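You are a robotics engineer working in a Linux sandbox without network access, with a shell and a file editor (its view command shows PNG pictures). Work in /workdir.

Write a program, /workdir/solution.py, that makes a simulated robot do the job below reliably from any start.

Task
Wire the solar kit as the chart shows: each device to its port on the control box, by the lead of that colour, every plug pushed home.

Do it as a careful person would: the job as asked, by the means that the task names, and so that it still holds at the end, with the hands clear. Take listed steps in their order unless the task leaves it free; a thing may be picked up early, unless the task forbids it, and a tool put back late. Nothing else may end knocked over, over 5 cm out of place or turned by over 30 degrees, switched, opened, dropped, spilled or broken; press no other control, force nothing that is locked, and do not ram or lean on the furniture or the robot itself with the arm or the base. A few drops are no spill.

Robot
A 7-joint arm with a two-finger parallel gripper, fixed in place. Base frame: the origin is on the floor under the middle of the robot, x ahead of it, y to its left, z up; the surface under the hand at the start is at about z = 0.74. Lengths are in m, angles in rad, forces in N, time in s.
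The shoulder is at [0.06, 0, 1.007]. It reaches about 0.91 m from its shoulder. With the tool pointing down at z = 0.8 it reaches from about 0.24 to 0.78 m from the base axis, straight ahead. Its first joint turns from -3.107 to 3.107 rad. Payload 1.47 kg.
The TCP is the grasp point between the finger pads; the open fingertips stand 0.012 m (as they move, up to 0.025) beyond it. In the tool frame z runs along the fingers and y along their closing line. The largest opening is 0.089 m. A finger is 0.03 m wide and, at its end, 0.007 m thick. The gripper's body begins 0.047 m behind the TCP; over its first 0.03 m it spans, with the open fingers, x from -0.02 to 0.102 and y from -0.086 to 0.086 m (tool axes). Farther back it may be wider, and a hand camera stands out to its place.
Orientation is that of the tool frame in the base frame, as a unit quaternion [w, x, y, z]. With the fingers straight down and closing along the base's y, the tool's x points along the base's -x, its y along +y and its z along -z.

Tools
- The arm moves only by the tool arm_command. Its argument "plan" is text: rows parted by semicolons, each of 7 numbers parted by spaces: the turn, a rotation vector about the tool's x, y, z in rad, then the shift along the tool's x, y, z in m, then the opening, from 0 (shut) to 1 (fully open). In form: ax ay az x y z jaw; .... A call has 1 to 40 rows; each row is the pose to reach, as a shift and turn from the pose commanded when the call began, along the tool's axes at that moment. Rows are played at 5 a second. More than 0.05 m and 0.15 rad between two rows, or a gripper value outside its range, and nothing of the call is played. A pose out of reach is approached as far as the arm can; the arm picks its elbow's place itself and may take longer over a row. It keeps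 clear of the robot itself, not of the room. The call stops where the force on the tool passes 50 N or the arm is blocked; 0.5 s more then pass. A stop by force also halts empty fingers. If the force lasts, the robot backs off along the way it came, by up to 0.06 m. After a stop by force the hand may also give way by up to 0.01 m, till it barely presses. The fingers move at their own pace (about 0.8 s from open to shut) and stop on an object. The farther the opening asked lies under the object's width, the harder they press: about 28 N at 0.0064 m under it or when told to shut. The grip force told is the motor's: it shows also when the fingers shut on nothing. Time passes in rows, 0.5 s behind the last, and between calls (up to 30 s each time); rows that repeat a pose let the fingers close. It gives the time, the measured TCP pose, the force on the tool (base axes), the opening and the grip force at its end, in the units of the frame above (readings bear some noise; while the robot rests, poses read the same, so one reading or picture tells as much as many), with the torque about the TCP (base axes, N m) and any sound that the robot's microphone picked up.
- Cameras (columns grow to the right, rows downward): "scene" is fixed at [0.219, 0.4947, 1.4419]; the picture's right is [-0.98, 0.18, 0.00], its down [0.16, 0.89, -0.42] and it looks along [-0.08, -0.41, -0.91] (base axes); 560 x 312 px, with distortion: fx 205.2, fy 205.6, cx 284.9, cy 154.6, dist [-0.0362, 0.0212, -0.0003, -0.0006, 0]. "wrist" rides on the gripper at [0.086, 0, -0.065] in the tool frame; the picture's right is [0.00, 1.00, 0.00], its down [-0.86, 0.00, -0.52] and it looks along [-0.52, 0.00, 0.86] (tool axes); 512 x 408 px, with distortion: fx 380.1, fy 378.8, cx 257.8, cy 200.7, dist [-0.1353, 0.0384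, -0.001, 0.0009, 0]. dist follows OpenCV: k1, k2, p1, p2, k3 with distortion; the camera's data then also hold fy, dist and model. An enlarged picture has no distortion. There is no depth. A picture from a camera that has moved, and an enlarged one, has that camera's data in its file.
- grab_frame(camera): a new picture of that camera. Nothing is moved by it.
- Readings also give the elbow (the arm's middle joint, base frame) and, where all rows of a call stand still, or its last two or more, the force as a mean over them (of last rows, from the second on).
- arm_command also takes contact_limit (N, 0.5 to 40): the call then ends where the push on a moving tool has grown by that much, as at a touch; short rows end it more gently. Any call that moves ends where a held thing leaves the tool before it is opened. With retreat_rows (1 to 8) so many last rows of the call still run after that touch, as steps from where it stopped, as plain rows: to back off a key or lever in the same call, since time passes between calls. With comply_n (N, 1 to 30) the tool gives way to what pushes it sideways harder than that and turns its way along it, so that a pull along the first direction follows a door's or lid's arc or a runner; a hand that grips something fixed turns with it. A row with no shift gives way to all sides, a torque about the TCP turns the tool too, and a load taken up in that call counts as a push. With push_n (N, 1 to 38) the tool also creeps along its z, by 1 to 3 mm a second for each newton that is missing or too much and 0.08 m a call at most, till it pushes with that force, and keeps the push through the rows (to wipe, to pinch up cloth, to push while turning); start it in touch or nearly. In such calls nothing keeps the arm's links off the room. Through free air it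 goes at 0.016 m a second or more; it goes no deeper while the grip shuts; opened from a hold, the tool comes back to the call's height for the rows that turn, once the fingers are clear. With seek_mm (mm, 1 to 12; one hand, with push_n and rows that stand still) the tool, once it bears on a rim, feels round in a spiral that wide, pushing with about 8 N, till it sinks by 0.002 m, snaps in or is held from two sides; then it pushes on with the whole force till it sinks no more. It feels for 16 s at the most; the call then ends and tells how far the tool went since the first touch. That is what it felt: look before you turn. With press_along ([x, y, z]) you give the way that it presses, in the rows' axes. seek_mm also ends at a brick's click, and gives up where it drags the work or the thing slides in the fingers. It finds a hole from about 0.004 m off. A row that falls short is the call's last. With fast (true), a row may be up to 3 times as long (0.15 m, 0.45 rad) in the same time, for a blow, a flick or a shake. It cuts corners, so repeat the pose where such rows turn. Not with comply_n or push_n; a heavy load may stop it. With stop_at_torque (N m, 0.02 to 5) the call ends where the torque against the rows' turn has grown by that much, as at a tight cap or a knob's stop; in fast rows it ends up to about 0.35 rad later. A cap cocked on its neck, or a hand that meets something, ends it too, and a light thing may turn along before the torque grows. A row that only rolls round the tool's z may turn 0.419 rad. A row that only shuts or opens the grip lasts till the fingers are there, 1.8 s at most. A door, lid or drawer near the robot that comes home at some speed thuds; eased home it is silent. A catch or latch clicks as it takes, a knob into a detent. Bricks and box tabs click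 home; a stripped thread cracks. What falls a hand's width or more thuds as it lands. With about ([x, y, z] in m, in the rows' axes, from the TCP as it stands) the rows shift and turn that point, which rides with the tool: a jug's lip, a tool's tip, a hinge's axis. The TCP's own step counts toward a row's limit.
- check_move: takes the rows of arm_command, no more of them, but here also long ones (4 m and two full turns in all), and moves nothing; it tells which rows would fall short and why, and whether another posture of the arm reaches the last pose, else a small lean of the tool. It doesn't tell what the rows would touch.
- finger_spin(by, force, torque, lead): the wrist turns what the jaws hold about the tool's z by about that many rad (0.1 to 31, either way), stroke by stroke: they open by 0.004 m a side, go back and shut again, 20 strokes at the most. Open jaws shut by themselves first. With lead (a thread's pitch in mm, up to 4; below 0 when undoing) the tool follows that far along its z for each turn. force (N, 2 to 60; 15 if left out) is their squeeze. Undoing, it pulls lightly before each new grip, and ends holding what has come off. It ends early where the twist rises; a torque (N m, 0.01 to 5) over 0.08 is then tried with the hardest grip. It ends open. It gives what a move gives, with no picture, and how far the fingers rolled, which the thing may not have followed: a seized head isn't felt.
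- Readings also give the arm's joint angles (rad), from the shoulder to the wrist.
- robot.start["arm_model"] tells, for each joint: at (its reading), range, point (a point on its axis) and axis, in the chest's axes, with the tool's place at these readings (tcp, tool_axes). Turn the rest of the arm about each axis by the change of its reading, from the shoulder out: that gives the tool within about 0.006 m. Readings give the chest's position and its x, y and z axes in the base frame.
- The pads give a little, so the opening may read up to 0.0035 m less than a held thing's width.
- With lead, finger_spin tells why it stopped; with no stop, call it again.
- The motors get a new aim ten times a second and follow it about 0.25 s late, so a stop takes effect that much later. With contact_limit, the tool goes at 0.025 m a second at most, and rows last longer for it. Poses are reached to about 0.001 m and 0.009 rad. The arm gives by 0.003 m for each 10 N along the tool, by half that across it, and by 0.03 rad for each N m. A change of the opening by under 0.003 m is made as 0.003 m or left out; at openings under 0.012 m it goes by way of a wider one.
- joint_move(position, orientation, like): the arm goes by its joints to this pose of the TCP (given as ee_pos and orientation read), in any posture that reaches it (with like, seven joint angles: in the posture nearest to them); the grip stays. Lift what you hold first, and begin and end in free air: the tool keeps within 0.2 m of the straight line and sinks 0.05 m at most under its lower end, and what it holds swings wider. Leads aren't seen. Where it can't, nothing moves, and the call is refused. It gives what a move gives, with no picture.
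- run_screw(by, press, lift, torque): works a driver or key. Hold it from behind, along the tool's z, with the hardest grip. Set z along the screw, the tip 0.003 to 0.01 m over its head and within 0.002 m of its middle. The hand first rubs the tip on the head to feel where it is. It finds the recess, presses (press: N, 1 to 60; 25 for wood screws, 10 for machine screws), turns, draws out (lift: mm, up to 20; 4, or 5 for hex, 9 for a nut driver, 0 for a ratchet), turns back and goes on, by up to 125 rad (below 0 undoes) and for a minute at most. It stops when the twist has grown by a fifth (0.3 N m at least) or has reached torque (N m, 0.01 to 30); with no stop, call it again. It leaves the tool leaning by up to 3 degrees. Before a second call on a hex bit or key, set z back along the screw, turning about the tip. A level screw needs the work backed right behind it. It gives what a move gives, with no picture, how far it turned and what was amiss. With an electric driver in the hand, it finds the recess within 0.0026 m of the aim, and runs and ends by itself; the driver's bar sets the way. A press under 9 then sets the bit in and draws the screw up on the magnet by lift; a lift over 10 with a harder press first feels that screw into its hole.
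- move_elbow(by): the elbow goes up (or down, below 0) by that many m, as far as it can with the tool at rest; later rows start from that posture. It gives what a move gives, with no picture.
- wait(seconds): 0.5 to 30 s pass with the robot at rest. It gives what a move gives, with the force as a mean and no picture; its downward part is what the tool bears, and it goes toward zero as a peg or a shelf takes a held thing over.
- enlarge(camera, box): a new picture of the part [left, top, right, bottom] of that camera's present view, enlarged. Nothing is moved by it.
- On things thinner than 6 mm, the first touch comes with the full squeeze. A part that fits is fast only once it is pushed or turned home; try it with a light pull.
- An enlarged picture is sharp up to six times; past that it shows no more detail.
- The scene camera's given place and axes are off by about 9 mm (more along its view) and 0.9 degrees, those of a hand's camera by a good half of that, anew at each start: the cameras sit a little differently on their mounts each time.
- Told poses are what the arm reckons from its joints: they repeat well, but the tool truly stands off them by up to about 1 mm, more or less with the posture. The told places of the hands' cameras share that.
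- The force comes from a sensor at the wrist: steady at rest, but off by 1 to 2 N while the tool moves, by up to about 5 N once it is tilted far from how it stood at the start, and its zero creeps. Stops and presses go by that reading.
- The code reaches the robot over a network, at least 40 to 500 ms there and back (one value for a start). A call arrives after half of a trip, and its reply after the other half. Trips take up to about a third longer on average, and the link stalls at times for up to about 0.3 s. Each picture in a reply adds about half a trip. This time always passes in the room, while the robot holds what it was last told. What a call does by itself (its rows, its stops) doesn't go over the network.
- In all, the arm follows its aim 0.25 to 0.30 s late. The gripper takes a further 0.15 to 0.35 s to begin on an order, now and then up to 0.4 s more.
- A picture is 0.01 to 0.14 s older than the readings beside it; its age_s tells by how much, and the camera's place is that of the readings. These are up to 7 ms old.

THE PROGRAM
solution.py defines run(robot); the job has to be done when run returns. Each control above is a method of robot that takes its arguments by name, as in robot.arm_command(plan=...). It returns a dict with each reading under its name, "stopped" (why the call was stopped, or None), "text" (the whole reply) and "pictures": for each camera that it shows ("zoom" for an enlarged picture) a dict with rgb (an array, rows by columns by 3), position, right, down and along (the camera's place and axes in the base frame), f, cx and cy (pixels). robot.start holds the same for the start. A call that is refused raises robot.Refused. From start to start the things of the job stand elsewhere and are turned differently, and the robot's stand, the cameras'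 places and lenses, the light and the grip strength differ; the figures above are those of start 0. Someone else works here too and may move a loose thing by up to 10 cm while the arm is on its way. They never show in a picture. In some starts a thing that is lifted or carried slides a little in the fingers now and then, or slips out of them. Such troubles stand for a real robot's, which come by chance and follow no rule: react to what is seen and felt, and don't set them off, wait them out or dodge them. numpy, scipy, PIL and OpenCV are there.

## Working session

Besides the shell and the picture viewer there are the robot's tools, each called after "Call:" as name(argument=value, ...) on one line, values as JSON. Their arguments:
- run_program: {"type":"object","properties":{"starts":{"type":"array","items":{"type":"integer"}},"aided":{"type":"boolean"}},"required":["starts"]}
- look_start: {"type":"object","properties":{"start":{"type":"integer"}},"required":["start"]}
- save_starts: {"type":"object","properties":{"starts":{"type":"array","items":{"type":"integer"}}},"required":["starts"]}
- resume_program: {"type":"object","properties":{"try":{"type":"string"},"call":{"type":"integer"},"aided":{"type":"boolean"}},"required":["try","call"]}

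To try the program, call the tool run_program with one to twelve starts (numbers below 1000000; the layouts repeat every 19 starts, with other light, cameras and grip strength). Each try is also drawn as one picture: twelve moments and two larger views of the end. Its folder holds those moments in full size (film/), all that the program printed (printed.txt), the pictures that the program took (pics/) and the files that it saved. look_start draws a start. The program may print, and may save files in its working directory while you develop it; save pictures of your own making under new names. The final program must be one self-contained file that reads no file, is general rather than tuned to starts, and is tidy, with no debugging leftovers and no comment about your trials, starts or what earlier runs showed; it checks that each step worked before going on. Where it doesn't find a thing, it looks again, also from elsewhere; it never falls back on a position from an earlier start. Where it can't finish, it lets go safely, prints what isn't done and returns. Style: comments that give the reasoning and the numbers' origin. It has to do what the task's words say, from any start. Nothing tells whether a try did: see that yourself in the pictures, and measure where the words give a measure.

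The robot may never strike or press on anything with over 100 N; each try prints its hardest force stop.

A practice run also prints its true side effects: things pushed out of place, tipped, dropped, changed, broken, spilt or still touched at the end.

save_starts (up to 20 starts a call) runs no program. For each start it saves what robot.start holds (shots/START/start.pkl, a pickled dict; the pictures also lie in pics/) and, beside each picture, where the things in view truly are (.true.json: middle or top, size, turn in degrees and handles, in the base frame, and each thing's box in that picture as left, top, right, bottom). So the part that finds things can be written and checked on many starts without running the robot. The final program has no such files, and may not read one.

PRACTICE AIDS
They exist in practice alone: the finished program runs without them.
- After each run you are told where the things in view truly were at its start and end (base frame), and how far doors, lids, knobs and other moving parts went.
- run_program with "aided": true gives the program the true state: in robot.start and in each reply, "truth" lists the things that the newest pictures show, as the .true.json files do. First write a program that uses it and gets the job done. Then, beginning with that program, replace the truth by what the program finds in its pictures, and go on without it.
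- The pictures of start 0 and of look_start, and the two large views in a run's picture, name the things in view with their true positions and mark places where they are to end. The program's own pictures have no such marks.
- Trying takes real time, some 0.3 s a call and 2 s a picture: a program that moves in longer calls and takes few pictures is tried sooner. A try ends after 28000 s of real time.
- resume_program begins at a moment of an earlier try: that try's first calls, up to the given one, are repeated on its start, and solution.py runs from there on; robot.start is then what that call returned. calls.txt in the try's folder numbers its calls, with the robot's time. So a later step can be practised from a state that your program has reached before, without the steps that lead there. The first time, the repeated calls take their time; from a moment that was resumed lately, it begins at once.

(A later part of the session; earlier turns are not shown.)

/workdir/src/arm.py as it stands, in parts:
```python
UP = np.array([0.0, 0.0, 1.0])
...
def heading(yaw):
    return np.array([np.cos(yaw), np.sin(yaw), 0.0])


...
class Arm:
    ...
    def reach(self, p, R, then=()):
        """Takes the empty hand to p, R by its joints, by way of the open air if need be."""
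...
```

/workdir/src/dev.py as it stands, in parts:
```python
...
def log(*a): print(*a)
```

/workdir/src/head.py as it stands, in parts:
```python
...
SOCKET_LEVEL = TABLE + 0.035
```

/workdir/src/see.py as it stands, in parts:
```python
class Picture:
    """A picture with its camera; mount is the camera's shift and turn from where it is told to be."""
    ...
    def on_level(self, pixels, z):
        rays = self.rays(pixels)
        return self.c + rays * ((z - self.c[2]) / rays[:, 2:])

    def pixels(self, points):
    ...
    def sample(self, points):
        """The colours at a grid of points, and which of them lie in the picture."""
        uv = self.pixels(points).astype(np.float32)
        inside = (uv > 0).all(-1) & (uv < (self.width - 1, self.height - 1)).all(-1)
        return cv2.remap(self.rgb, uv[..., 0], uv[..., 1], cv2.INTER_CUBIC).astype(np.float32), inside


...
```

View /workdir/v/a.png

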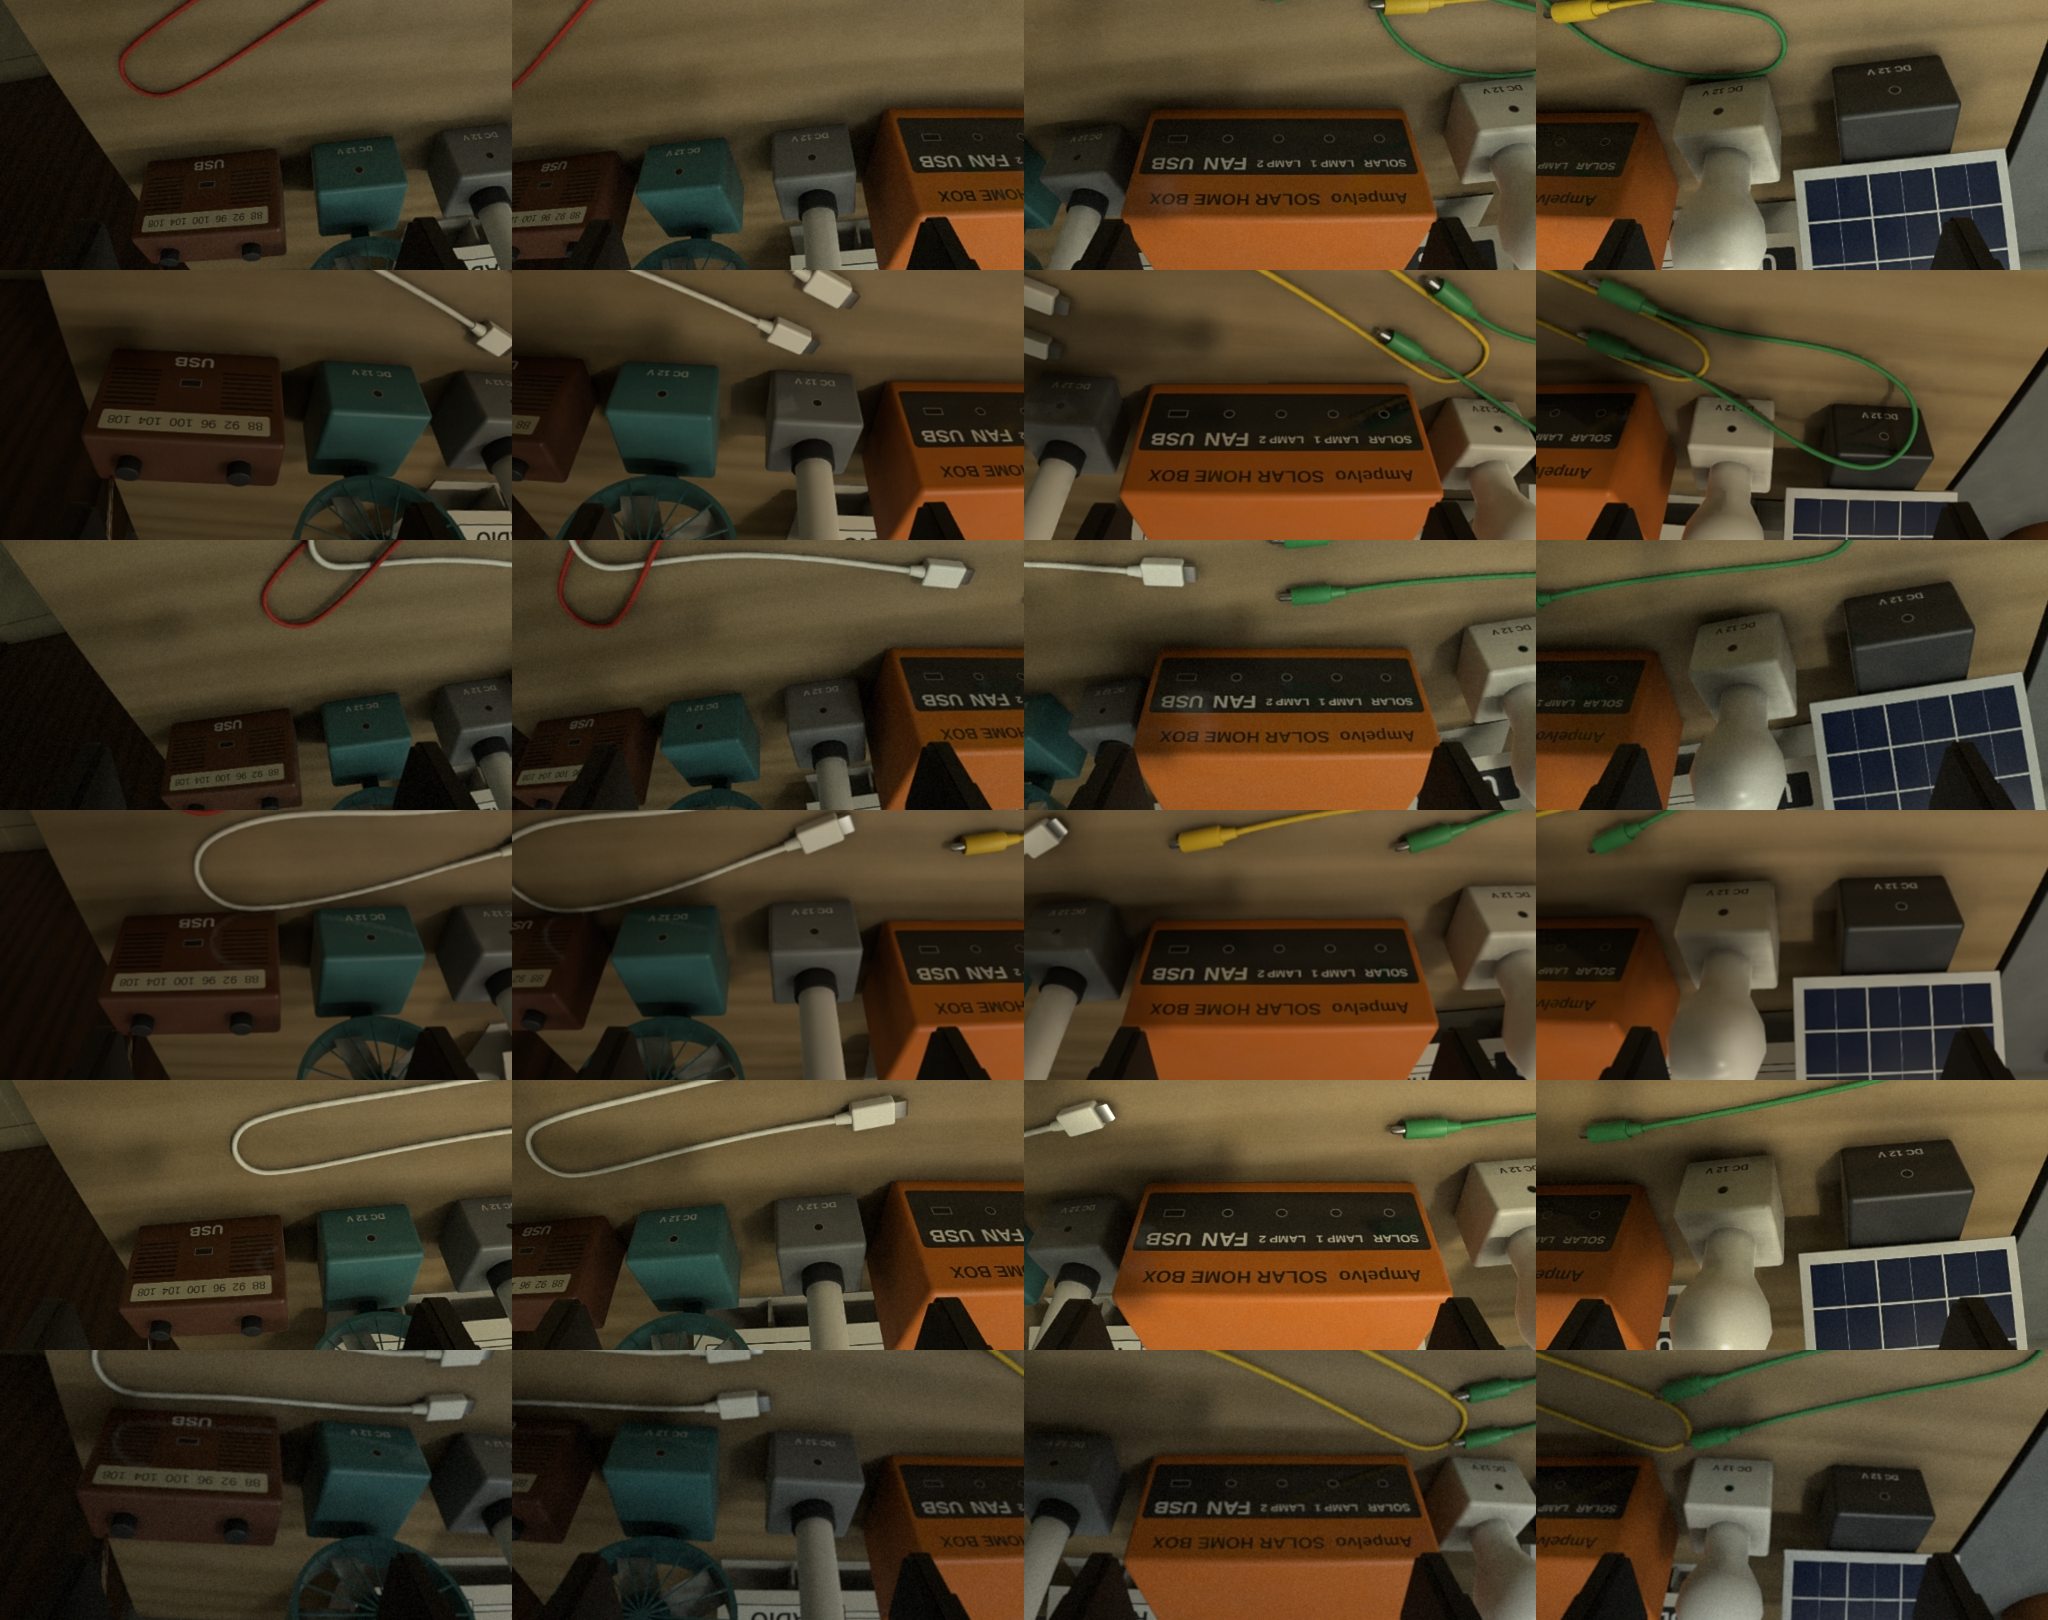

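```bash
cd /workdir && cat >> src/see.py <<'EOF'


def ruler(half, step):
    return np.arange(-int(half / step), int(half / step) + 1) * step


def socket_spots(picture, middle, yaw, usb, reach):
    """Places that look like a socket on the upright face through `middle`, within reach (sideways, up) of it.

    Each patch of the face is explained as an even ground, a hole and a rim; the score is the share of the
    patch's contrast that hole and rim account for. Returns (score, pixel, ground colour, ground / rim), best first.
    """
    pixel = np.linalg.norm(middle - picture.c) / picture.K[0, 0]
    step = np.clip(pixel * 0.7, 0.0002, 0.0005)
    x, y = np.meshgrid(ruler(0.0105 if usb else 0.007, step), ruler(0.007, step))
    edge = np.maximum(np.abs(x) - 0.00655, np.abs(y) - 0.0028) if usb else np.hypot(x, y) - 0.00325
    hole, outer = (cv2.GaussianBlur(np.clip((d - edge) / step + 0.5, 0, 1), (0, 0), 0.9 * pixel / step)
                   for d in (0, 0.00065))
    window = edge < 0.0037
    basis, upper = np.linalg.qr(np.stack([np.ones_like(x), x, y, hole, outer - hole], -1)[window])
    a, b = np.meshgrid(ruler(reach[0] + x.max(), step), ruler(reach[1] + y.max(), step))
    grid = middle + a[..., None] * heading(yaw + np.pi / 2) + b[..., None] * UP
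    rgb, inside = picture.sample(grid)
    grey = cv2.GaussianBlur(rgb.mean(2), (0, 0), 0.5 * pixel / step).astype(float)

    def swept(image, weights):
        kernel = np.zeros(x.shape)
        kernel[window] = weights
        return cv2.filter2D(image, -1, kernel)

    parts = np.stack([swept(grey, column) for column in basis.T], -1)
    contrast = swept(grey ** 2, 1) - (parts[..., :3] ** 2).sum(-1)
    ground, _, _, dark, rim = np.moveaxis(parts @ np.linalg.inv(upper).T, -1, 0)
    score = (parts[..., 3:] ** 2).sum(-1) / (contrast + window.sum() * 0.5)
    peak = (score == cv2.dilate(score, np.ones(x.shape))) & (swept(inside.astype(float), 1) > window.sum() - 1)
    peak &= (np.abs(a) <= reach[0]) & (np.abs(b) <= reach[1]) & (dark < 0.15 * ground) & (rim > dark) & (score > 0.15)
    spots = []
    for i, j in np.argwhere(peak):
        near = score[i - 1:i + 2, j - 1:j + 2]
        dx, dy = ((s[0] - s[2]) / (2 * (s[0] - 2 * s[1] + s[2]) - 1e-12) for s in (near[1], near[:, 1]))
        place = grid[i, j] + (dx * heading(yaw + np.pi / 2) + dy * UP) * step
        patch = cv2.getRectSubPix(rgb, x.shape[::-1], (int(j), int(i)))
        spots.append((score[i, j], picture.pixels(place), np.median(patch[edge > 0.0015], 0),
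                      ground[i, j] / max(ground[i, j] + rim[i, j], 1)))
    return sorted(spots, key=lambda spot: -spot[0])
EOF
cat > t9.py <<'EOF'
for f in ('head','dev','arm','see'): exec(open(f'src/{f}.py').read())
for s in (0,1,5,6):
    D=pickle.load(open(f'runs/013_start{s}/shots.pkl','rb')); c,yaw=D['c'],D['yaw']; n=heading(yaw); l=heading(yaw+np.pi/2)
    print('start',s); t0=time.time()
    for (nm,d),v in zip([x for x in D['shots'] if x[0]=='row'],(-0.36,-0.2,0,0.22)):
        P=Picture(d); res=[]
        for usb in (0,1):
            for du in (-0.06,-0.02,0.02,0.06):
                for sc,px,col,ratio in socket_spots(P,c+l*v+n*du,yaw,usb,(0.14,0.02)):
                    X=P.on_level(px,SOCKET_LEVEL)[0]-c
                    if sc>0.4: res.append((X@l,X@n,usb,sc,np.log(col[0]/col[1]),col[1],ratio))
        print('  ',' | '.join('%.3f %.3f %d s%.2f rg%.1f g%.0f r%.1f'%r for r in sorted(res)))
    print(time.time()-t0)
EOF
python3 t9.py
```

```text
start 0
   -0.495 -0.062 0 s0.42 rg0.1 g28 r1.3 | -0.464 0.002 0 s0.40 rg0.2 g63 r1.0 | -0.440 0.027 1 s0.61 rg0.3 g23 r1.3 | -0.436 0.010 1 s0.44 rg0.2 g42 r1.0 | -0.425 -0.052 0 s0.41 rg0.3 g56 r0.8 | -0.422 -0.047 1 s0.45 rg0.2 g58 r1.0 | -0.404 0.004 1 s0.45 rg0.2 g44 r1.1 | -0.403 0.056 1 s0.78 rg0.6 g18 r0.3 | -0.400 0.055 0 s0.44 rg0.6 g19 r0.4 | -0.389 0.060 0 s0.41 rg0.6 g18 r0.7 | -0.374 0.015 1 s0.41 rg0.6 g17 r0.9 | -0.364 -0.001 0 s0.51 rg0.2 g54 r0.9 | -0.351 0.012 1 s0.62 rg0.2 g32 r1.1 | -0.349 0.012 0 s0.63 rg0.2 g31 r1.7 | -0.331 -0.002 1 s0.53 rg0.2 g50 r1.1 | -0.328 -0.002 0 s0.41 rg0.2 g45 r1.1 | -0.277 0.035 0 s0.91 rg-0.4 g43 r0.6 | -0.277 0.035 0 s0.92 rg-0.4 g43 r0.8 | -0.266 -0.002 1 s0.63 rg0.1 g40 r1.1 | -0.262 -0.002 0 s0.66 rg0.1 g43 r1.4 | -0.258 -0.029 1 s0.46 rg0.2 g84 r0.9 | -0.239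 -0.018 1 s0.41 rg0.2 g52 r1.1 | -0.235 -0.018 0 s0.44 rg0.2 g51 r1.1 | -0.232 0.042 0 s0.51 rg0.0 g55 r0.8 | -0.225 -0.026 1 s0.55 rg0.1 g72 r0.9 | -0.221 0.089 0 s0.53 rg0.1 g77 r0.9
   -0.325 0.013 1 s0.64 rg0.2 g26 r0.9 | -0.320 0.003 0 s0.42 rg0.2 g51 r0.9 | -0.316 -0.005 1 s0.46 rg0.2 g60 r0.9 | -0.315 0.050 0 s0.42 rg0.5 g10 r2.0 | -0.314 0.038 0 s0.42 rg0.4 g6 r1.8 | -0.302 -0.001 1 s0.49 rg0.2 g49 r1.1 | -0.290 0.006 0 s0.58 rg0.1 g35 r1.0 | -0.286 0.006 1 s0.58 rg0.0 g35 r1.2 | -0.278 -0.026 1 s0.41 rg0.2 g76 r0.9 | -0.275 0.037 0 s0.94 rg-0.5 g43 r0.6 | -0.275 0.037 0 s0.88 rg-0.5 g43 r0.5 | -0.240 -0.001 1 s0.65 rg0.1 g40 r1.1 | -0.239 -0.002 1 s0.65 rg0.1 g40 r1.1 | -0.236 -0.002 0 s0.54 rg0.1 g40 r1.1 | -0.236 -0.002 0 s0.57 rg0.1 g40 r1.2 | -0.235 -0.028 0 s0.51 rg0.2 g86 r0.9 | -0.227 0.008 0 s0.46 rg0.1 g46 r0.9 | -0.219 0.060 0 s0.43 rg0.2 g61 r0.9 | -0.216 -0.037 0 s0.46 rg0.2 g92 r1.0 | -0.215 -0.002 0 s0.44 rg0.2 g47 r0.9 | -0.204 0.065 1 s0.44 rg0.1 g71 r0.8 | -0.200 0.088 1 s0.49 rg0.2 g76 r0.8 | -0.200 0.065 0 s0.49 rg0.2 g72 r0.8 | -0.172 0.076 0 s0.49 rg-0.1 g22 r2.1 | -0.170 0.019 1 s0.41 rg0.0 g50 r0.8 | -0.170 -0.017 1 s0.44 rg0.1 g40 r1.2 | -0.168 0.019 0 s0.97 rg0.0 g50 r0.7 | -0.158 0.067 1 s0.59 rg-0.0 g29 r0.8 | -0.155 -0.016 1 s0.52 rg0.1 g41 r1.1 | -0.151 -0.017 0 s0.43 rg0.1 g41 r1.2 | -0.147 0.073 0 s0.50 rg-0.0 g45 r2.3 | -0.105 -0.034 1 s0.53 rg0.4 g42 r1.2 | -0.090 -0.035 1 s0.51 rg0.4 g41 r1.1 | -0.083 -0.052 1 s0.44 rg0.2 g86 r0.9 | -0.079 -0.003 1 s0.62 rg0.1 g23 r0.3 | -0.079 0.036 0 s0.55 rg0.6 g49 r1.2
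   -0.148 0.083 0 s0.40 rg0.1 g59 r0.8 | -0.138 0.065 0 s0.42 rg0.4 g39 r1.5 | -0.131 -0.017 1 s0.55 rg0.1 g21 r1.5 | -0.126 0.013 0 s0.42 rg0.3 g13 r1.1 | -0.113 0.038 0 s0.55 rg0.6 g36 r1.6 | -0.106 0.054 0 s0.52 rg0.5 g49 r0.9 | -0.076 -0.002 1 s0.62 rg0.2 g16 r0.3 | -0.076 -0.002 1 s0.69 rg0.2 g16 r0.3 | -0.066 -0.034 1 s0.56 rg0.4 g23 r1.3 | -0.048 -0.052 1 s0.49 rg0.2 g65 r0.9 | -0.038 -0.002 0 s0.80 rg0.1 g19 r0.2 | -0.038 -0.002 0 s0.82 rg0.1 g19 r0.2 | -0.035 -0.034 1 s0.57 rg0.4 g30 r1.2 | -0.027 -0.019 1 s0.48 rg0.2 g20 r1.5 | -0.012 -0.052 0 s0.43 rg0.2 g80 r0.9 | -0.009 -0.052 1 s0.56 rg0.2 g79 r0.9 | -0.003 -0.033 1 s0.54 rg0.4 g38 r1.2 | -0.001 -0.002 0 s0.80 rg0.1 g22 r0.3 | -0.001 -0.002 0 s0.75 rg0.1 g22 r0.3 | 0.018 -0.020 1 s0.50 rg0.1 g25 r1.5 | 0.034 -0.061 1 s0.44 rg0.2 g98 r0.9 | 0.036 -0.002 0 s0.81 rg0.2 g23 r0.3 | 0.036 -0.002 0 s0.78 rg0.2 g23 r0.3 | 0.038 -0.033 1 s0.51 rg0.4 g40 r1.2 | 0.053 -0.032 1 s0.52 rg0.4 g42 r1.2 | 0.074 -0.002 0 s0.78 rg0.1 g23 r0.3 | 0.074 -0.002 0 s0.80 rg0.1 g23 r0.3 | 0.084 -0.071 0 s0.44 rg0.1 g99 r0.9 | 0.084 -0.019 0 s0.59 rg0.7 g41 r1.7 | 0.107 0.039 1 s0.55 rg0.6 g55 r1.4 | 0.110 0.038 0 s0.54 rg0.6 g55 r1.2 | 0.110 0.038 0 s0.61 rg0.6 g54 r1.8 | 0.119 -0.011 0 s0.41 rg0.3 g43 r1.2 | 0.121 0.029 1 s0.43 rg0.3 g73 r0.9 | 0.128 -0.069 1 s0.49 rg0.1 g72 r0.9 | 0.130 -0.059 1 s0.46 rg-0.4 g74 r1.2 | 0.133 0.053 1 s0.42 rg0.2 g81 r0.9 | 0.137 -0.049 0 s0.46 rg0.0 g91 r0.7 | 0.146 -0.050 0 s0.45 rg0.0 g92 r1.2
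   0.077 -0.001 0 s0.64 rg0.2 g17 r0.4 | 0.106 -0.018 0 s0.58 rg0.8 g22 r1.4 | 0.110 -0.033 1 s0.57 rg0.6 g24 r1.3 | 0.111 -0.066 1 s0.52 rg0.2 g86 r0.9 | 0.112 -0.033 0 s0.42 rg0.6 g23 r1.3 | 0.115 -0.068 0 s0.51 rg0.2 g87 r0.9 | 0.117 0.082 0 s0.59 rg0.3 g76 r0.8 | 0.120 -0.028 0 s0.48 rg0.6 g26 r1.2 | 0.121 0.082 1 s0.41 rg0.2 g81 r0.9 | 0.122 0.045 0 s0.41 rg0.4 g58 r1.1 | 0.135 0.041 0 s0.44 rg0.1 g79 r1.1 | 0.147 -0.001 1 s0.44 rg0.1 g73 r1.1 | 0.148 0.023 0 s0.42 rg0.1 g67 r1.2 | 0.150 0.050 0 s0.42 rg0.1 g81 r1.0 | 0.154 0.049 1 s0.45 rg0.1 g82 r1.1 | 0.160 -0.058 1 s0.61 rg-0.0 g40 r1.8 | 0.160 0.006 0 s0.50 rg0.0 g60 r1.1 | 0.170 -0.032 0 s0.96 rg0.1 g76 r1.5 | 0.172 -0.032 1 s0.45 rg0.1 g77 r0.9 | 0.179 -0.065 1 s0.62 rg0.1 g40 r1.1 | 0.186 -0.052 0 s0.44 rg0.1 g66 r0.9 | 0.190 0.081 0 s0.48 rg0.2 g79 r1.3 | 0.193 0.081 1 s0.54 rg0.2 g75 r1.0 | 0.201 -0.061 0 s0.42 rg-0.0 g64 r1.2 | 0.216 0.077 1 s0.60 rg0.1 g76 r0.9 | 0.219 -0.015 0 s0.52 rg0.1 g65 r0.9 | 0.220 0.076 0 s0.62 rg0.0 g89 r1.0 | 0.227 -0.014 1 s0.49 rg0.2 g58 r0.8 | 0.229 0.018 1 s0.44 rg0.2 g42 r0.9 | 0.247 -0.067 0 s0.57 rg0.1 g47 r1.6 | 0.250 -0.068 1 s0.52 rg0.2 g43 r1.6 | 0.286 -0.051 0 s0.78 rg0.1 g30 r0.3 | 0.317 0.039 1 s0.46 rg-0.1 g58 r2.1 | 0.329 -0.043 0 s0.50 rg0.1 g78 r1.8 | 0.337 0.011 1 s0.58 rg0.1 g94 r1.3 | 0.339 0.011 0 s0.45 rg0.1 g89 r1.7
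1.2970988750457764
start 1
   -0.480 0.062 0 s0.55 rg0.7 g12 r3.6 | -0.476 0.061 1 s0.70 rg0.6 g14 r1.4 | -0.467 0.069 0 s0.47 rg0.3 g22 r1.4 | -0.465 0.026 1 s0.47 rg0.4 g35 r2.0 | -0.450 0.010 0 s0.47 rg0.1 g69 r0.9 | -0.450 -0.058 0 s0.66 rg0.3 g15 r1.6 | -0.450 0.027 1 s0.47 rg0.4 g36 r2.0 | -0.446 -0.058 1 s0.56 rg0.3 g16 r1.5 | -0.423 -0.002 1 s0.45 rg0.7 g17 r1.0 | -0.420 -0.003 1 s0.46 rg0.7 g17 r1.5 | -0.412 -0.001 1 s0.45 rg0.6 g18 r1.2 | -0.410 -0.029 0 s0.40 rg0.6 g17 r0.5 | -0.407 -0.029 1 s0.73 rg0.6 g17 r0.4 | -0.399 0.015 1 s0.50 rg0.1 g72 r1.3 | -0.386 0.082 0 s0.54 rg0.4 g17 r2.3 | -0.378 0.069 1 s0.71 rg0.5 g16 r1.1 | -0.378 0.017 0 s0.40 rg0.1 g74 r1.2 | -0.374 0.033 1 s0.48 rg0.4 g42 r1.9 | -0.371 -0.052 1 s0.44 rg0.7 g15 r1.1 | -0.355 -0.050 1 s0.62 rg0.3 g31 r1.2 | -0.351 -0.050 0 s0.65 rg0.2 g32 r1.3 | -0.346 0.037 1 s0.58 rg0.3 g40 r1.4 | -0.334 0.049 0 s0.47 rg0.2 g44 r0.9 | -0.331 -0.060 1 s0.49 rg0.2 g50 r1.0 | -0.330 0.063 1 s0.56 rg0.2 g49 r1.1 | -0.322 -0.046 0 s0.45 rg-0.4 g30 r1.6 | -0.298 0.074 0 s0.41 rg-0.5 g12 r1.2 | -0.276 -0.019 0 s0.94 rg-0.4 g41 r0.6 | -0.267 -0.002 1 s0.51 rg-0.4 g45 r1.4 | -0.266 -0.043 1 s0.42 rg0.2 g37 r1.2 | -0.265 -0.000 1 s0.50 rg-0.5 g48 r1.3 | -0.262 -0.043 0 s0.64 rg0.2 g38 r1.1 | -0.255 0.079 0 s0.66 rg-0.6 g33 r1.2 | -0.225 0.035 1 s0.43 rg-0.0 g65 r0.9 | -0.210 0.090 1 s0.63 rg0.2 g65 r0.9 | -0.204 0.091 0 s0.62 rg0.2 g63 r0.9
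   -0.330 -0.050 1 s0.50 rg0.4 g16 r1.1 | -0.328 -0.049 0 s0.45 rg0.5 g14 r1.2 | -0.323 -0.032 0 s0.49 rg0.6 g8 r1.6 | -0.307 0.066 1 s0.53 rg-0.6 g14 r1.1 | -0.307 0.052 0 s0.42 rg-0.5 g47 r0.9 | -0.290 0.087 0 s0.48 rg-0.6 g16 r1.6 | -0.287 -0.048 1 s0.42 rg-0.1 g30 r1.1 | -0.281 0.078 1 s0.65 rg-0.5 g24 r1.6 | -0.277 -0.018 0 s0.95 rg-0.5 g43 r0.5 | -0.256 0.069 0 s0.42 rg-0.5 g56 r1.1 | -0.250 -0.073 0 s0.44 rg0.2 g70 r1.0 | -0.242 0.057 0 s0.67 rg0.2 g68 r0.9 | -0.242 -0.043 1 s0.64 rg0.2 g40 r1.1 | -0.239 -0.043 0 s0.65 rg0.1 g44 r1.1 | -0.238 0.057 1 s0.58 rg0.2 g69 r0.9 | -0.237 0.014 0 s0.51 rg0.1 g47 r1.1 | -0.234 0.004 0 s0.45 rg0.1 g43 r0.9 | -0.226 -0.002 0 s0.45 rg0.2 g37 r1.1 | -0.217 0.074 1 s0.45 rg0.2 g75 r1.1 | -0.214 -0.031 0 s0.42 rg0.2 g29 r1.1 | -0.208 0.016 0 s0.42 rg0.2 g40 r0.9 | -0.207 0.002 0 s0.49 rg0.2 g30 r1.4 | -0.207 0.003 0 s0.50 rg0.1 g31 r1.4 | -0.204 -0.069 0 s0.62 rg0.1 g96 r1.6 | -0.202 0.074 0 s0.42 rg0.2 g69 r1.1 | -0.201 -0.038 0 s0.47 rg0.1 g35 r1.7 | -0.167 -0.009 0 s0.95 rg0.1 g51 r0.6 | -0.164 0.036 1 s0.59 rg0.1 g19 r1.4 | -0.164 0.037 1 s0.60 rg0.0 g32 r1.0 | -0.161 0.074 0 s0.71 rg0.1 g90 r0.9 | -0.154 0.042 0 s0.49 rg0.1 g35 r2.0 | -0.153 -0.038 1 s0.54 rg0.2 g47 r1.1 | -0.153 0.043 0 s0.49 rg0.1 g30 r1.6 | -0.149 -0.036 0 s0.60 rg0.2 g47 r1.1 | -0.126 0.083 1 s0.43 rg0.2 g59 r1.2 | -0.122 0.049 0 s0.44 rg0.6 g16 r1.3 | -0.093 -0.058 1 s0.44 rg0.2 g84 r1.0 | -0.083 0.050 0 s0.44 rg0.8 g28 r1.2 | -0.078 -0.001 1 s0.72 rg0.2 g20 r0.3 | -0.078 -0.001 1 s0.79 rg0.2 g20 r0.3 | -0.077 0.040 0 s0.53 rg0.7 g44 r1.6 | -0.077 -0.037 0 s0.41 rg0.2 g50 r0.9 | -0.076 -0.037 1 s0.63 rg0.3 g49 r0.9 | -0.070 -0.059 1 s0.46 rg0.2 g83 r1.0
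   -0.121 -0.035 1 s0.53 rg0.2 g30 r1.1 | -0.118 -0.035 0 s0.47 rg0.2 g33 r1.1 | -0.118 0.044 0 s0.52 rg0.6 g40 r1.8 | -0.115 -0.012 0 s0.44 rg0.2 g22 r1.5 | -0.103 0.037 0 s0.47 rg0.2 g26 r0.2 | -0.095 -0.026 0 s0.49 rg0.5 g35 r1.4 | -0.079 0.001 1 s0.72 rg0.2 g13 r0.2 | -0.078 0.001 1 s0.72 rg0.2 g14 r0.2 | -0.071 -0.038 1 s0.56 rg0.2 g50 r0.9 | -0.067 -0.059 0 s0.45 rg0.2 g57 r0.9 | -0.054 -0.072 1 s0.44 rg0.2 g49 r1.1 | -0.044 -0.038 1 s0.56 rg0.3 g51 r0.9 | -0.040 0.002 0 s0.83 rg0.2 g16 r0.2 | -0.040 0.001 0 s0.80 rg0.2 g16 r0.2 | -0.036 0.036 1 s0.40 rg0.2 g30 r0.2 | -0.033 0.036 0 s0.46 rg0.3 g20 r0.2 | -0.020 -0.034 1 s0.41 rg0.3 g47 r0.9 | -0.004 -0.030 1 s0.53 rg0.5 g40 r1.0 | -0.001 0.001 0 s0.83 rg0.2 g19 r0.2 | -0.001 0.001 0 s0.74 rg0.2 g19 r0.2 | 0.037 0.001 0 s0.78 rg0.3 g20 r0.3 | 0.037 0.001 0 s0.82 rg0.3 g20 r0.2 | 0.075 0.001 0 s0.64 rg-0.3 g18 r0.2 | 0.075 0.002 0 s0.82 rg-0.2 g17 r0.2 | 0.079 -0.030 1 s0.66 rg0.4 g55 r1.2 | 0.081 -0.017 1 s0.53 rg0.6 g38 r1.4 | 0.083 -0.029 0 s0.61 rg0.4 g56 r1.2 | 0.087 -0.067 0 s0.45 rg0.1 g87 r0.9 | 0.102 -0.061 0 s0.48 rg0.2 g93 r1.0 | 0.104 -0.001 0 s0.50 rg0.3 g42 r1.4 | 0.112 -0.037 1 s0.52 rg0.1 g83 r0.8 | 0.114 0.043 0 s0.54 rg0.7 g54 r1.5 | 0.114 -0.037 0 s0.44 rg-0.1 g88 r1.2 | 0.116 -0.049 0 s0.46 rg0.2 g78 r0.9 | 0.118 -0.059 0 s0.48 rg0.2 g96 r1.0 | 0.125 -0.024 1 s0.49 rg0.1 g60 r0.9 | 0.129 -0.024 0 s0.46 rg0.1 g59 r0.9 | 0.149 -0.004 1 s0.48 rg0.1 g88 r0.9
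   0.068 0.043 0 s0.56 rg0.7 g37 r2.1 | 0.073 0.002 0 s0.71 rg0.3 g8 r0.2 | 0.079 -0.048 1 s0.50 rg0.3 g23 r1.2 | 0.090 -0.032 1 s0.53 rg0.6 g13 r1.2 | 0.094 0.084 0 s0.40 rg0.7 g47 r0.9 | 0.103 -0.016 0 s0.60 rg0.8 g16 r2.7 | 0.113 -0.031 1 s0.53 rg0.6 g25 r1.3 | 0.115 -0.030 0 s0.44 rg0.7 g25 r1.3 | 0.121 0.032 0 s0.54 rg0.5 g33 r1.1 | 0.123 0.002 0 s0.44 rg0.3 g51 r0.8 | 0.137 0.000 0 s0.55 rg0.3 g38 r1.3 | 0.159 0.005 1 s0.43 rg0.1 g94 r1.0 | 0.161 0.077 0 s0.77 rg0.1 g97 r0.9 | 0.162 0.078 1 s0.60 rg0.1 g101 r0.9 | 0.170 0.020 1 s0.49 rg0.1 g105 r0.8 | 0.172 0.020 0 s0.98 rg0.1 g104 r1.2 | 0.173 0.082 0 s0.64 rg0.1 g120 r0.9 | 0.175 -0.004 0 s0.41 rg0.0 g83 r1.2 | 0.179 -0.017 0 s0.42 rg-0.1 g55 r1.5 | 0.183 -0.031 0 s0.48 rg0.2 g77 r0.9 | 0.189 -0.072 1 s0.44 rg0.0 g54 r1.2 | 0.192 0.041 1 s0.56 rg0.1 g123 r1.1 | 0.193 0.042 1 s0.59 rg0.1 g124 r1.1 | 0.199 -0.016 1 s0.46 rg0.2 g72 r1.0 | 0.209 0.003 0 s0.52 rg0.2 g67 r1.0 | 0.216 -0.028 1 s0.65 rg0.2 g89 r0.9 | 0.216 -0.054 1 s0.54 rg0.2 g97 r1.0 | 0.219 -0.029 0 s0.46 rg0.2 g91 r1.0 | 0.224 0.001 0 s0.56 rg0.2 g63 r0.9 | 0.224 0.003 0 s0.58 rg0.2 g62 r0.9 | 0.242 0.022 0 s0.47 rg0.2 g19 r1.2 | 0.247 -0.024 1 s0.56 rg0.2 g84 r0.9 | 0.249 -0.006 0 s0.52 rg0.2 g27 r1.4 | 0.253 -0.006 1 s0.61 rg0.2 g30 r1.1 | 0.264 -0.024 0 s0.44 rg0.2 g78 r0.9 | 0.278 -0.063 1 s0.43 rg0.2 g91 r1.0 | 0.278 -0.021 1 s0.48 rg0.2 g70 r0.8 | 0.293 0.029 0 s0.84 rg0.2 g23 r0.2 | 0.306 -0.002 0 s0.57 rg-0.2 g55 r2.0 | 0.308 -0.019 0 s0.44 rg0.2 g86 r0.9 | 0.322 -0.022 0 s0.51 rg0.2 g93 r1.0 | 0.334 -0.055 1 s0.46 rg0.2 g98 r1.0 | 0.346 0.030 0 s0.46 rg0.2 g96 r1.0 | 0.350 0.030 1 s0.60 rg0.2 g96 r1.0 | 0.361 -0.018 1 s0.52 rg0.2 g103 r1.0
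1.2926266193389893
start 5
   -0.500 0.027 0 s0.40 rg0.4 g17 r1.1 | -0.470 0.023 0 s0.50 rg0.2 g34 r1.2 | -0.468 -0.007 1 s0.44 rg0.2 g60 r1.1 | -0.449 0.006 0 s0.61 rg0.2 g29 r1.1 | -0.445 0.006 1 s0.64 rg0.3 g29 r1.0 | -0.436 -0.037 0 s0.41 rg0.2 g78 r0.9 | -0.418 -0.032 0 s0.43 rg0.2 g81 r0.9 | -0.411 0.073 1 s0.43 rg0.6 g24 r1.2 | -0.405 0.035 1 s0.80 rg0.6 g22 r0.3 | -0.405 0.035 1 s0.71 rg0.6 g23 r0.5 | -0.398 0.091 1 s0.52 rg0.1 g92 r1.1 | -0.395 0.091 0 s0.49 rg0.1 g92 r1.4 | -0.391 0.008 0 s0.46 rg0.6 g20 r0.2 | -0.367 -0.004 1 s0.50 rg0.5 g22 r1.1 | -0.361 0.086 1 s0.58 rg0.1 g95 r1.1 | -0.361 -0.019 1 s0.44 rg0.2 g64 r0.9 | -0.351 -0.006 1 s0.73 rg0.2 g38 r1.0 | -0.348 -0.005 0 s0.60 rg0.2 g37 r1.2 | -0.330 -0.020 0 s0.44 rg0.2 g62 r1.1 | -0.325 0.088 1 s0.47 rg0.2 g59 r0.9 | -0.320 0.005 0 s0.42 rg0.1 g19 r1.9 | -0.273 0.019 0 s0.94 rg-0.4 g54 r0.6 | -0.269 0.039 1 s0.48 rg-0.4 g61 r1.3 | -0.262 -0.017 1 s0.70 rg0.1 g50 r1.4 | -0.257 -0.017 0 s0.64 rg0.1 g53 r1.3 | -0.245 0.037 1 s0.51 rg-0.4 g66 r1.2 | -0.214 0.075 0 s0.51 rg0.1 g87 r0.9
   -0.332 -0.020 0 s0.40 rg0.2 g53 r0.9 | -0.331 -0.004 1 s0.59 rg0.2 g31 r1.1 | -0.329 -0.052 1 s0.47 rg0.2 g63 r1.4 | -0.328 -0.005 0 s0.48 rg0.3 g25 r1.2 | -0.288 -0.012 1 s0.41 rg0.2 g42 r1.2 | -0.277 0.020 0 s0.94 rg-0.5 g49 r0.5 | -0.245 -0.046 0 s0.41 rg0.2 g83 r0.9 | -0.240 -0.017 1 s0.67 rg0.2 g48 r1.2 | -0.237 -0.018 0 s0.63 rg0.2 g49 r1.2 | -0.226 -0.008 0 s0.44 rg0.2 g51 r0.9 | -0.224 0.084 0 s0.58 rg0.2 g72 r0.8 | -0.224 0.027 0 s0.53 rg0.1 g51 r0.9 | -0.220 0.048 0 s0.47 rg0.2 g53 r0.9 | -0.202 0.056 1 s0.45 rg0.2 g68 r0.8 | -0.200 0.080 1 s0.50 rg0.2 g77 r0.8 | -0.199 -0.019 0 s0.45 rg0.1 g45 r1.3 | -0.199 0.055 0 s0.46 rg0.2 g68 r0.8 | -0.195 -0.038 0 s0.42 rg0.2 g77 r0.9 | -0.180 -0.026 1 s0.44 rg0.1 g46 r1.2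 | -0.171 0.067 0 s0.42 rg-0.1 g18 r1.8 | -0.167 0.006 1 s0.41 rg0.1 g56 r0.8 | -0.164 0.006 0 s0.96 rg0.1 g57 r0.8 | -0.155 0.055 1 s0.57 rg0.0 g24 r1.1 | -0.152 -0.028 1 s0.53 rg0.1 g48 r1.1 | -0.143 0.060 0 s0.50 rg0.0 g43 r1.6 | -0.122 -0.020 0 s0.43 rg0.4 g12 r1.4 | -0.102 0.068 1 s0.43 rg0.6 g20 r1.0 | -0.094 0.011 0 s0.42 rg0.7 g37 r1.0 | -0.075 -0.012 1 s0.91 rg0.2 g24 r0.3 | -0.072 0.054 0 s0.48 rg0.7 g38 r1.2 | -0.070 0.015 0 s0.45 rg0.2 g27 r0.2 | -0.064 -0.052 1 s0.44 rg0.2 g66 r1.0
   -0.137 0.061 0 s0.45 rg0.6 g49 r0.9 | -0.134 -0.028 1 s0.45 rg0.1 g24 r1.1 | -0.121 0.032 0 s0.57 rg0.6 g48 r1.2 | -0.102 0.017 0 s0.40 rg0.1 g38 r0.2 | -0.084 -0.042 1 s0.65 rg0.4 g27 r1.2 | -0.080 -0.010 1 s0.90 rg0.2 g19 r0.2 | -0.076 -0.072 1 s0.43 rg0.2 g76 r1.0 | -0.044 -0.053 1 s0.53 rg0.2 g52 r1.1 | -0.041 -0.054 0 s0.45 rg0.2 g52 r1.1 | -0.041 -0.010 0 s0.90 rg0.1 g25 r0.2 | -0.035 0.024 0 s0.43 rg0.2 g30 r0.2 | -0.022 -0.060 0 s0.58 rg0.2 g94 r0.9 | -0.002 -0.009 0 s0.94 rg0.2 g29 r0.2 | 0.008 -0.054 1 s0.44 rg0.2 g80 r1.0 | 0.037 -0.009 0 s0.88 rg0.2 g30 r0.2 | 0.037 -0.068 1 s0.44 rg0.2 g116 r1.0 | 0.045 0.045 0 s0.46 rg0.7 g69 r1.0 | 0.064 0.054 0 s0.42 rg0.7 g67 r1.0 | 0.064 0.005 0 s0.42 rg0.1 g25 r0.9 | 0.068 -0.069 1 s0.42 rg0.2 g114 r0.9 | 0.076 -0.009 0 s0.93 rg0.2 g30 r0.2 | 0.087 -0.027 0 s0.59 rg0.6 g57 r1.9 | 0.108 -0.038 0 s0.46 rg0.2 g54 r1.1 | 0.116 0.031 0 s0.61 rg0.7 g71 r1.5 | 0.124 -0.010 0 s0.45 rg0.3 g47 r1.1 | 0.126 0.000 0 s0.42 rg0.2 g57 r0.9 | 0.133 -0.060 1 s0.47 rg0.2 g89 r1.1 | 0.146 -0.051 0 s0.46 rg0.1 g117 r0.8
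   0.108 0.034 0 s0.41 rg0.6 g40 r0.9 | 0.115 -0.034 0 s0.51 rg0.6 g22 r1.3 | 0.146 0.073 0 s0.43 rg0.1 g80 r1.0 | 0.153 0.052 1 s0.47 rg0.1 g78 r1.1 | 0.155 -0.005 1 s0.56 rg0.1 g73 r1.1 | 0.156 0.051 0 s0.67 rg0.1 g82 r1.1 | 0.166 0.009 1 s0.50 rg0.0 g84 r1.1 | 0.168 -0.066 1 s0.48 rg0.2 g36 r1.1 | 0.169 -0.032 1 s0.46 rg0.1 g69 r1.0 | 0.171 -0.066 0 s0.61 rg0.2 g32 r1.1 | 0.171 -0.060 1 s0.51 rg0.2 g30 r1.3 | 0.171 -0.032 0 s0.97 rg0.1 g69 r2.0 | 0.184 -0.034 0 s0.42 rg0.1 g73 r0.9 | 0.187 -0.052 0 s0.41 rg0.1 g60 r1.0 | 0.191 0.007 0 s0.55 rg0.0 g150 r1.0 | 0.191 0.007 1 s0.52 rg0.0 g152 r0.9 | 0.192 0.042 0 s0.56 rg0.0 g165 r1.0 | 0.197 -0.063 1 s0.69 rg0.2 g49 r1.3 | 0.199 -0.064 0 s0.58 rg0.1 g50 r1.3 | 0.216 -0.001 0 s0.42 rg0.2 g71 r1.5 | 0.218 -0.068 0 s0.43 rg0.2 g97 r0.9 | 0.250 -0.065 0 s0.52 rg0.2 g40 r1.5 | 0.254 -0.066 1 s0.52 rg0.2 g41 r1.3 | 0.293 -0.047 0 s0.78 rg0.2 g30 r0.3 | 0.309 0.050 1 s0.48 rg-0.1 g62 r1.5 | 0.310 -0.073 1 s0.54 rg0.2 g66 r1.6 | 0.325 0.048 1 s0.48 rg-0.1 g56 r1.6 | 0.345 0.021 1 s0.62 rg0.2 g92 r1.1 | 0.348 0.020 0 s0.47 rg0.1 g90 r1.4 | 0.357 -0.019 0 s0.41 rg0.2 g105 r1.0
1.2463011741638184
start 6
   -0.504 0.070 1 s0.43 rg0.4 g13 r1.1 | -0.475 0.061 1 s0.61 rg0.4 g27 r1.2 | -0.473 0.032 0 s0.51 rg0.6 g12 r1.8 | -0.469 0.032 1 s0.67 rg0.5 g14 r1.2 | -0.461 0.038 0 s0.47 rg0.3 g21 r1.8 | -0.447 -0.073 0 s0.53 rg0.3 g15 r1.0 | -0.446 -0.014 0 s0.55 rg0.1 g65 r0.9 | -0.444 -0.000 1 s0.48 rg0.3 g36 r1.2 | -0.444 -0.001 1 s0.52 rg0.4 g33 r1.4 | -0.443 -0.073 1 s0.41 rg0.3 g16 r1.5 | -0.432 0.065 1 s0.55 rg0.4 g31 r1.0 | -0.428 0.001 1 s0.51 rg0.4 g32 r1.7 | -0.416 -0.025 1 s0.47 rg0.5 g19 r1.5 | -0.416 0.067 1 s0.51 rg0.4 g32 r0.9 | -0.413 0.002 1 s0.50 rg0.3 g34 r1.6 | -0.405 -0.047 1 s0.55 rg0.5 g17 r0.4 | -0.397 -0.010 1 s0.61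 rg0.1 g74 r1.1 | -0.395 -0.010 0 s0.59 rg0.1 g74 r1.3 | -0.392 -0.063 0 s0.42 rg0.4 g21 r0.3 | -0.382 0.039 0 s0.54 rg0.4 g13 r1.9 | -0.381 0.039 0 s0.54 rg0.5 g14 r1.5 | -0.381 0.069 1 s0.57 rg0.3 g27 r1.0 | -0.380 -0.009 1 s0.49 rg0.0 g76 r1.1 | -0.379 0.005 1 s0.52 rg0.3 g38 r1.3 | -0.378 0.038 1 s0.78 rg0.4 g18 r1.3 | -0.377 0.039 1 s0.76 rg0.4 g22 r1.4 | -0.377 -0.008 0 s0.50 rg0.1 g75 r1.0 | -0.377 -0.067 1 s0.43 rg0.5 g17 r1.3 | -0.372 0.040 0 s0.51 rg0.4 g20 r1.4 | -0.371 0.040 0 s0.52 rg0.4 g18 r1.4 | -0.364 -0.008 1 s0.58 rg0.0 g77 r1.0 | -0.355 -0.065 1 s0.57 rg0.2 g26 r1.2 | -0.352 -0.065 0 s0.77 rg0.2 g30 r1.2 | -0.338 -0.011 0 s0.48 rg0.4 g20 r1.7 | -0.337 0.032 0 s0.47 rg0.2 g44 r0.8 | -0.332 0.046 0 s0.48 rg0.1 g50 r1.2 | -0.330 -0.012 0 s0.41 rg0.2 g11 r1.9 | -0.323 -0.061 0 s0.53 rg-0.3 g29 r1.5 | -0.303 0.042 1 s0.58 rg-0.5 g19 r1.1 | -0.300 0.042 1 s0.56 rg-0.6 g18 r1.2 | -0.281 0.042 0 s0.43 rg-0.5 g11 r2.3 | -0.280 -0.037 0 s0.88 rg-0.5 g42 r0.7 | -0.278 0.043 1 s0.64 rg-0.6 g18 r1.3 | -0.278 0.043 1 s0.65 rg-0.7 g19 r1.2 | -0.272 0.055 1 s0.56 rg-0.6 g17 r1.9 | -0.269 0.055 0 s0.54 rg-0.6 g17 r3.0 | -0.266 -0.058 0 s0.55 rg0.1 g36 r1.3 | -0.259 0.092 0 s0.43 rg-0.5 g34 r0.8 | -0.228 -0.053 0 s0.45 rg0.0 g30 r1.9 | -0.212 0.045 1 s0.52 rg0.1 g65 r0.8 | -0.208 0.044 0 s0.49 rg0.1 g65 r0.9
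   -0.330 0.025 0 s0.42 rg0.1 g40 r0.7 | -0.323 0.055 0 s0.45 rg-0.4 g23 r1.5 | -0.313 0.091 0 s0.48 rg-0.7 g29 r0.8 | -0.306 -0.051 0 s0.46 rg0.1 g12 r2.9 | -0.304 -0.073 1 s0.43 rg0.2 g26 r1.2 | -0.303 0.041 1 s0.50 rg-0.5 g12 r1.0 | -0.286 0.057 1 s0.48 rg-0.8 g15 r1.7 | -0.274 -0.038 0 s0.88 rg-0.5 g34 r0.6 | -0.271 0.053 0 s0.43 rg-0.7 g26 r1.1 | -0.269 -0.070 1 s0.51 rg0.2 g22 r1.4 | -0.256 0.062 1 s0.62 rg0.1 g54 r1.1 | -0.253 0.039 0 s0.47 rg-0.6 g49 r1.1 | -0.241 0.044 0 s0.45 rg0.1 g57 r0.8 | -0.240 0.038 0 s0.48 rg0.1 g58 r0.8 | -0.239 -0.059 1 s0.59 rg-0.1 g34 r1.1 | -0.239 0.044 1 s0.41 rg0.1 g58 r0.9 | -0.237 -0.069 1 s0.53 rg0.0 g72 r1.6 | -0.236 0.080 0 s0.44 rg0.2 g55 r0.8 | -0.236 -0.058 0 s0.59 rg-0.0 g36 r1.3 | -0.227 0.054 1 s0.41 rg0.1 g63 r1.1 | -0.224 0.043 0 s0.43 rg0.1 g63 r0.9 | -0.215 0.016 1 s0.55 rg0.1 g56 r0.8 | -0.201 -0.053 0 s0.54 rg0.0 g31 r1.7 | -0.184 0.079 1 s0.49 rg0.1 g57 r0.8 | -0.168 -0.015 1 s0.52 rg-0.0 g48 r1.2 | -0.168 -0.030 0 s0.92 rg0.0 g43 r0.7 | -0.166 0.012 1 s0.64 rg-0.1 g20 r1.5 | -0.164 0.044 0 s0.67 rg0.0 g73 r0.9 | -0.156 -0.054 1 s0.55 rg0.1 g42 r1.2 | -0.155 0.019 0 s0.51 rg-0.0 g24 r1.9 | -0.151 -0.053 0 s0.63 rg0.1 g43 r1.1 | -0.131 0.039 0 s0.48 rg0.1 g33 r1.7 | -0.131 0.039 0 s0.49 rg0.1 g34 r1.5 | -0.123 0.004 0 s0.40 rg0.5 g8 r1.5 | -0.080 0.029 0 s0.49 rg0.6 g37 r1.2 | -0.070 0.070 0 s0.43 rg0.6 g29 r1.0
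   -0.120 -0.056 1 s0.49 rg0.1 g21 r1.0 | -0.118 -0.056 0 s0.42 rg0.2 g22 r1.0 | -0.114 -0.015 0 s0.47 rg0.1 g20 r1.4 | -0.114 -0.051 0 s0.41 rg0.1 g26 r1.1 | -0.109 0.029 0 s0.57 rg0.6 g35 r1.8 | -0.091 -0.031 0 s0.52 rg0.5 g29 r1.5 | -0.036 -0.063 0 s0.44 rg0.1 g68 r0.9 | -0.030 0.023 0 s0.45 rg0.2 g24 r0.2 | 0.023 -0.062 1 s0.43 rg0.1 g79 r0.9 | 0.037 -0.008 0 s0.73 rg0.1 g19 r0.3 | 0.065 -0.024 1 s0.52 rg0.2 g23 r1.7 | 0.074 -0.008 0 s0.74 rg0.1 g19 r0.3 | 0.077 -0.037 1 s0.60 rg0.3 g50 r1.0 | 0.080 -0.036 0 s0.50 rg0.3 g48 r1.2 | 0.083 -0.071 0 s0.42 rg0.1 g83 r1.0 | 0.098 -0.018 0 s0.57 rg0.2 g40 r1.4 | 0.110 0.030 0 s0.57 rg0.6 g49 r1.3 | 0.127 -0.035 1 s0.57 rg0.1 g60 r1.1
   0.075 -0.053 0 s0.45 rg0.3 g24 r1.3 | 0.076 0.032 0 s0.59 rg0.6 g33 r1.9 | 0.094 -0.038 1 s0.44 rg0.7 g12 r1.4 | 0.104 -0.024 1 s0.70 rg0.9 g13 r1.7 | 0.105 -0.038 1 s0.42 rg0.6 g15 r1.3 | 0.109 -0.024 0 s0.64 rg0.8 g18 r1.2 | 0.117 -0.036 0 s0.43 rg0.5 g25 r1.1 | 0.123 0.015 0 s0.49 rg0.3 g31 r1.3 | 0.139 -0.050 0 s0.50 rg0.1 g52 r0.9 | 0.159 -0.055 0 s0.42 rg-0.3 g51 r1.6 | 0.159 0.051 0 s0.54 rg0.0 g89 r0.9 | 0.162 0.054 1 s0.60 rg0.0 g100 r0.9 | 0.163 -0.057 1 s0.42 rg-0.3 g49 r1.6 | 0.165 -0.035 1 s0.52 rg0.1 g60 r1.1 | 0.166 -0.024 0 s0.48 rg0.0 g78 r0.8 | 0.171 0.014 1 s0.53 rg0.0 g108 r1.1 | 0.172 -0.023 1 s0.59 rg0.0 g80 r1.1 | 0.172 -0.002 1 s0.51 rg-0.0 g100 r0.8 | 0.173 -0.002 0 s0.98 rg-0.0 g100 r1.6 | 0.173 -0.002 0 s0.96 rg-0.0 g101 r0.9 | 0.175 -0.023 0 s0.60 rg0.0 g79 r1.3 | 0.175 -0.002 1 s0.42 rg-0.0 g101 r0.8 | 0.183 -0.047 0 s0.42 rg0.0 g73 r0.9 | 0.184 -0.059 1 s0.48 rg-0.1 g46 r1.2 | 0.186 0.062 0 s0.51 rg-0.0 g133 r1.0 | 0.188 -0.022 1 s0.64 rg0.0 g84 r0.9 | 0.188 -0.022 0 s0.58 rg0.0 g82 r1.1 | 0.192 0.016 1 s0.55 rg0.0 g120 r1.1 | 0.198 -0.033 1 s0.54 rg0.1 g73 r1.1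 | 0.215 0.003 0 s0.43 rg0.1 g66 r1.0 | 0.233 -0.011 0 s0.43 rg0.1 g38 r1.2 | 0.248 -0.024 0 s0.58 rg0.2 g33 r1.4 | 0.251 -0.024 1 s0.61 rg0.1 g35 r1.3 | 0.277 -0.045 1 s0.43 rg0.1 g82 r1.0 | 0.289 0.007 0 s0.82 rg0.1 g26 r0.3 | 0.290 0.025 1 s0.46 rg0.0 g29 r1.4 | 0.296 0.038 1 s0.50 rg-0.1 g46 r1.3 | 0.303 -0.020 1 s0.55 rg0.1 g51 r1.7 | 0.307 -0.019 0 s0.63 rg0.1 g56 r1.5 | 0.308 0.026 1 s0.45 rg0.0 g30 r1.3 | 0.326 0.084 1 s0.64 rg0.1 g80 r1.0 | 0.330 0.084 0 s0.47 rg0.1 g80 r1.2 | 0.334 0.001 0 s0.41 rg0.1 g87 r1.0
1.2862365245819092
```

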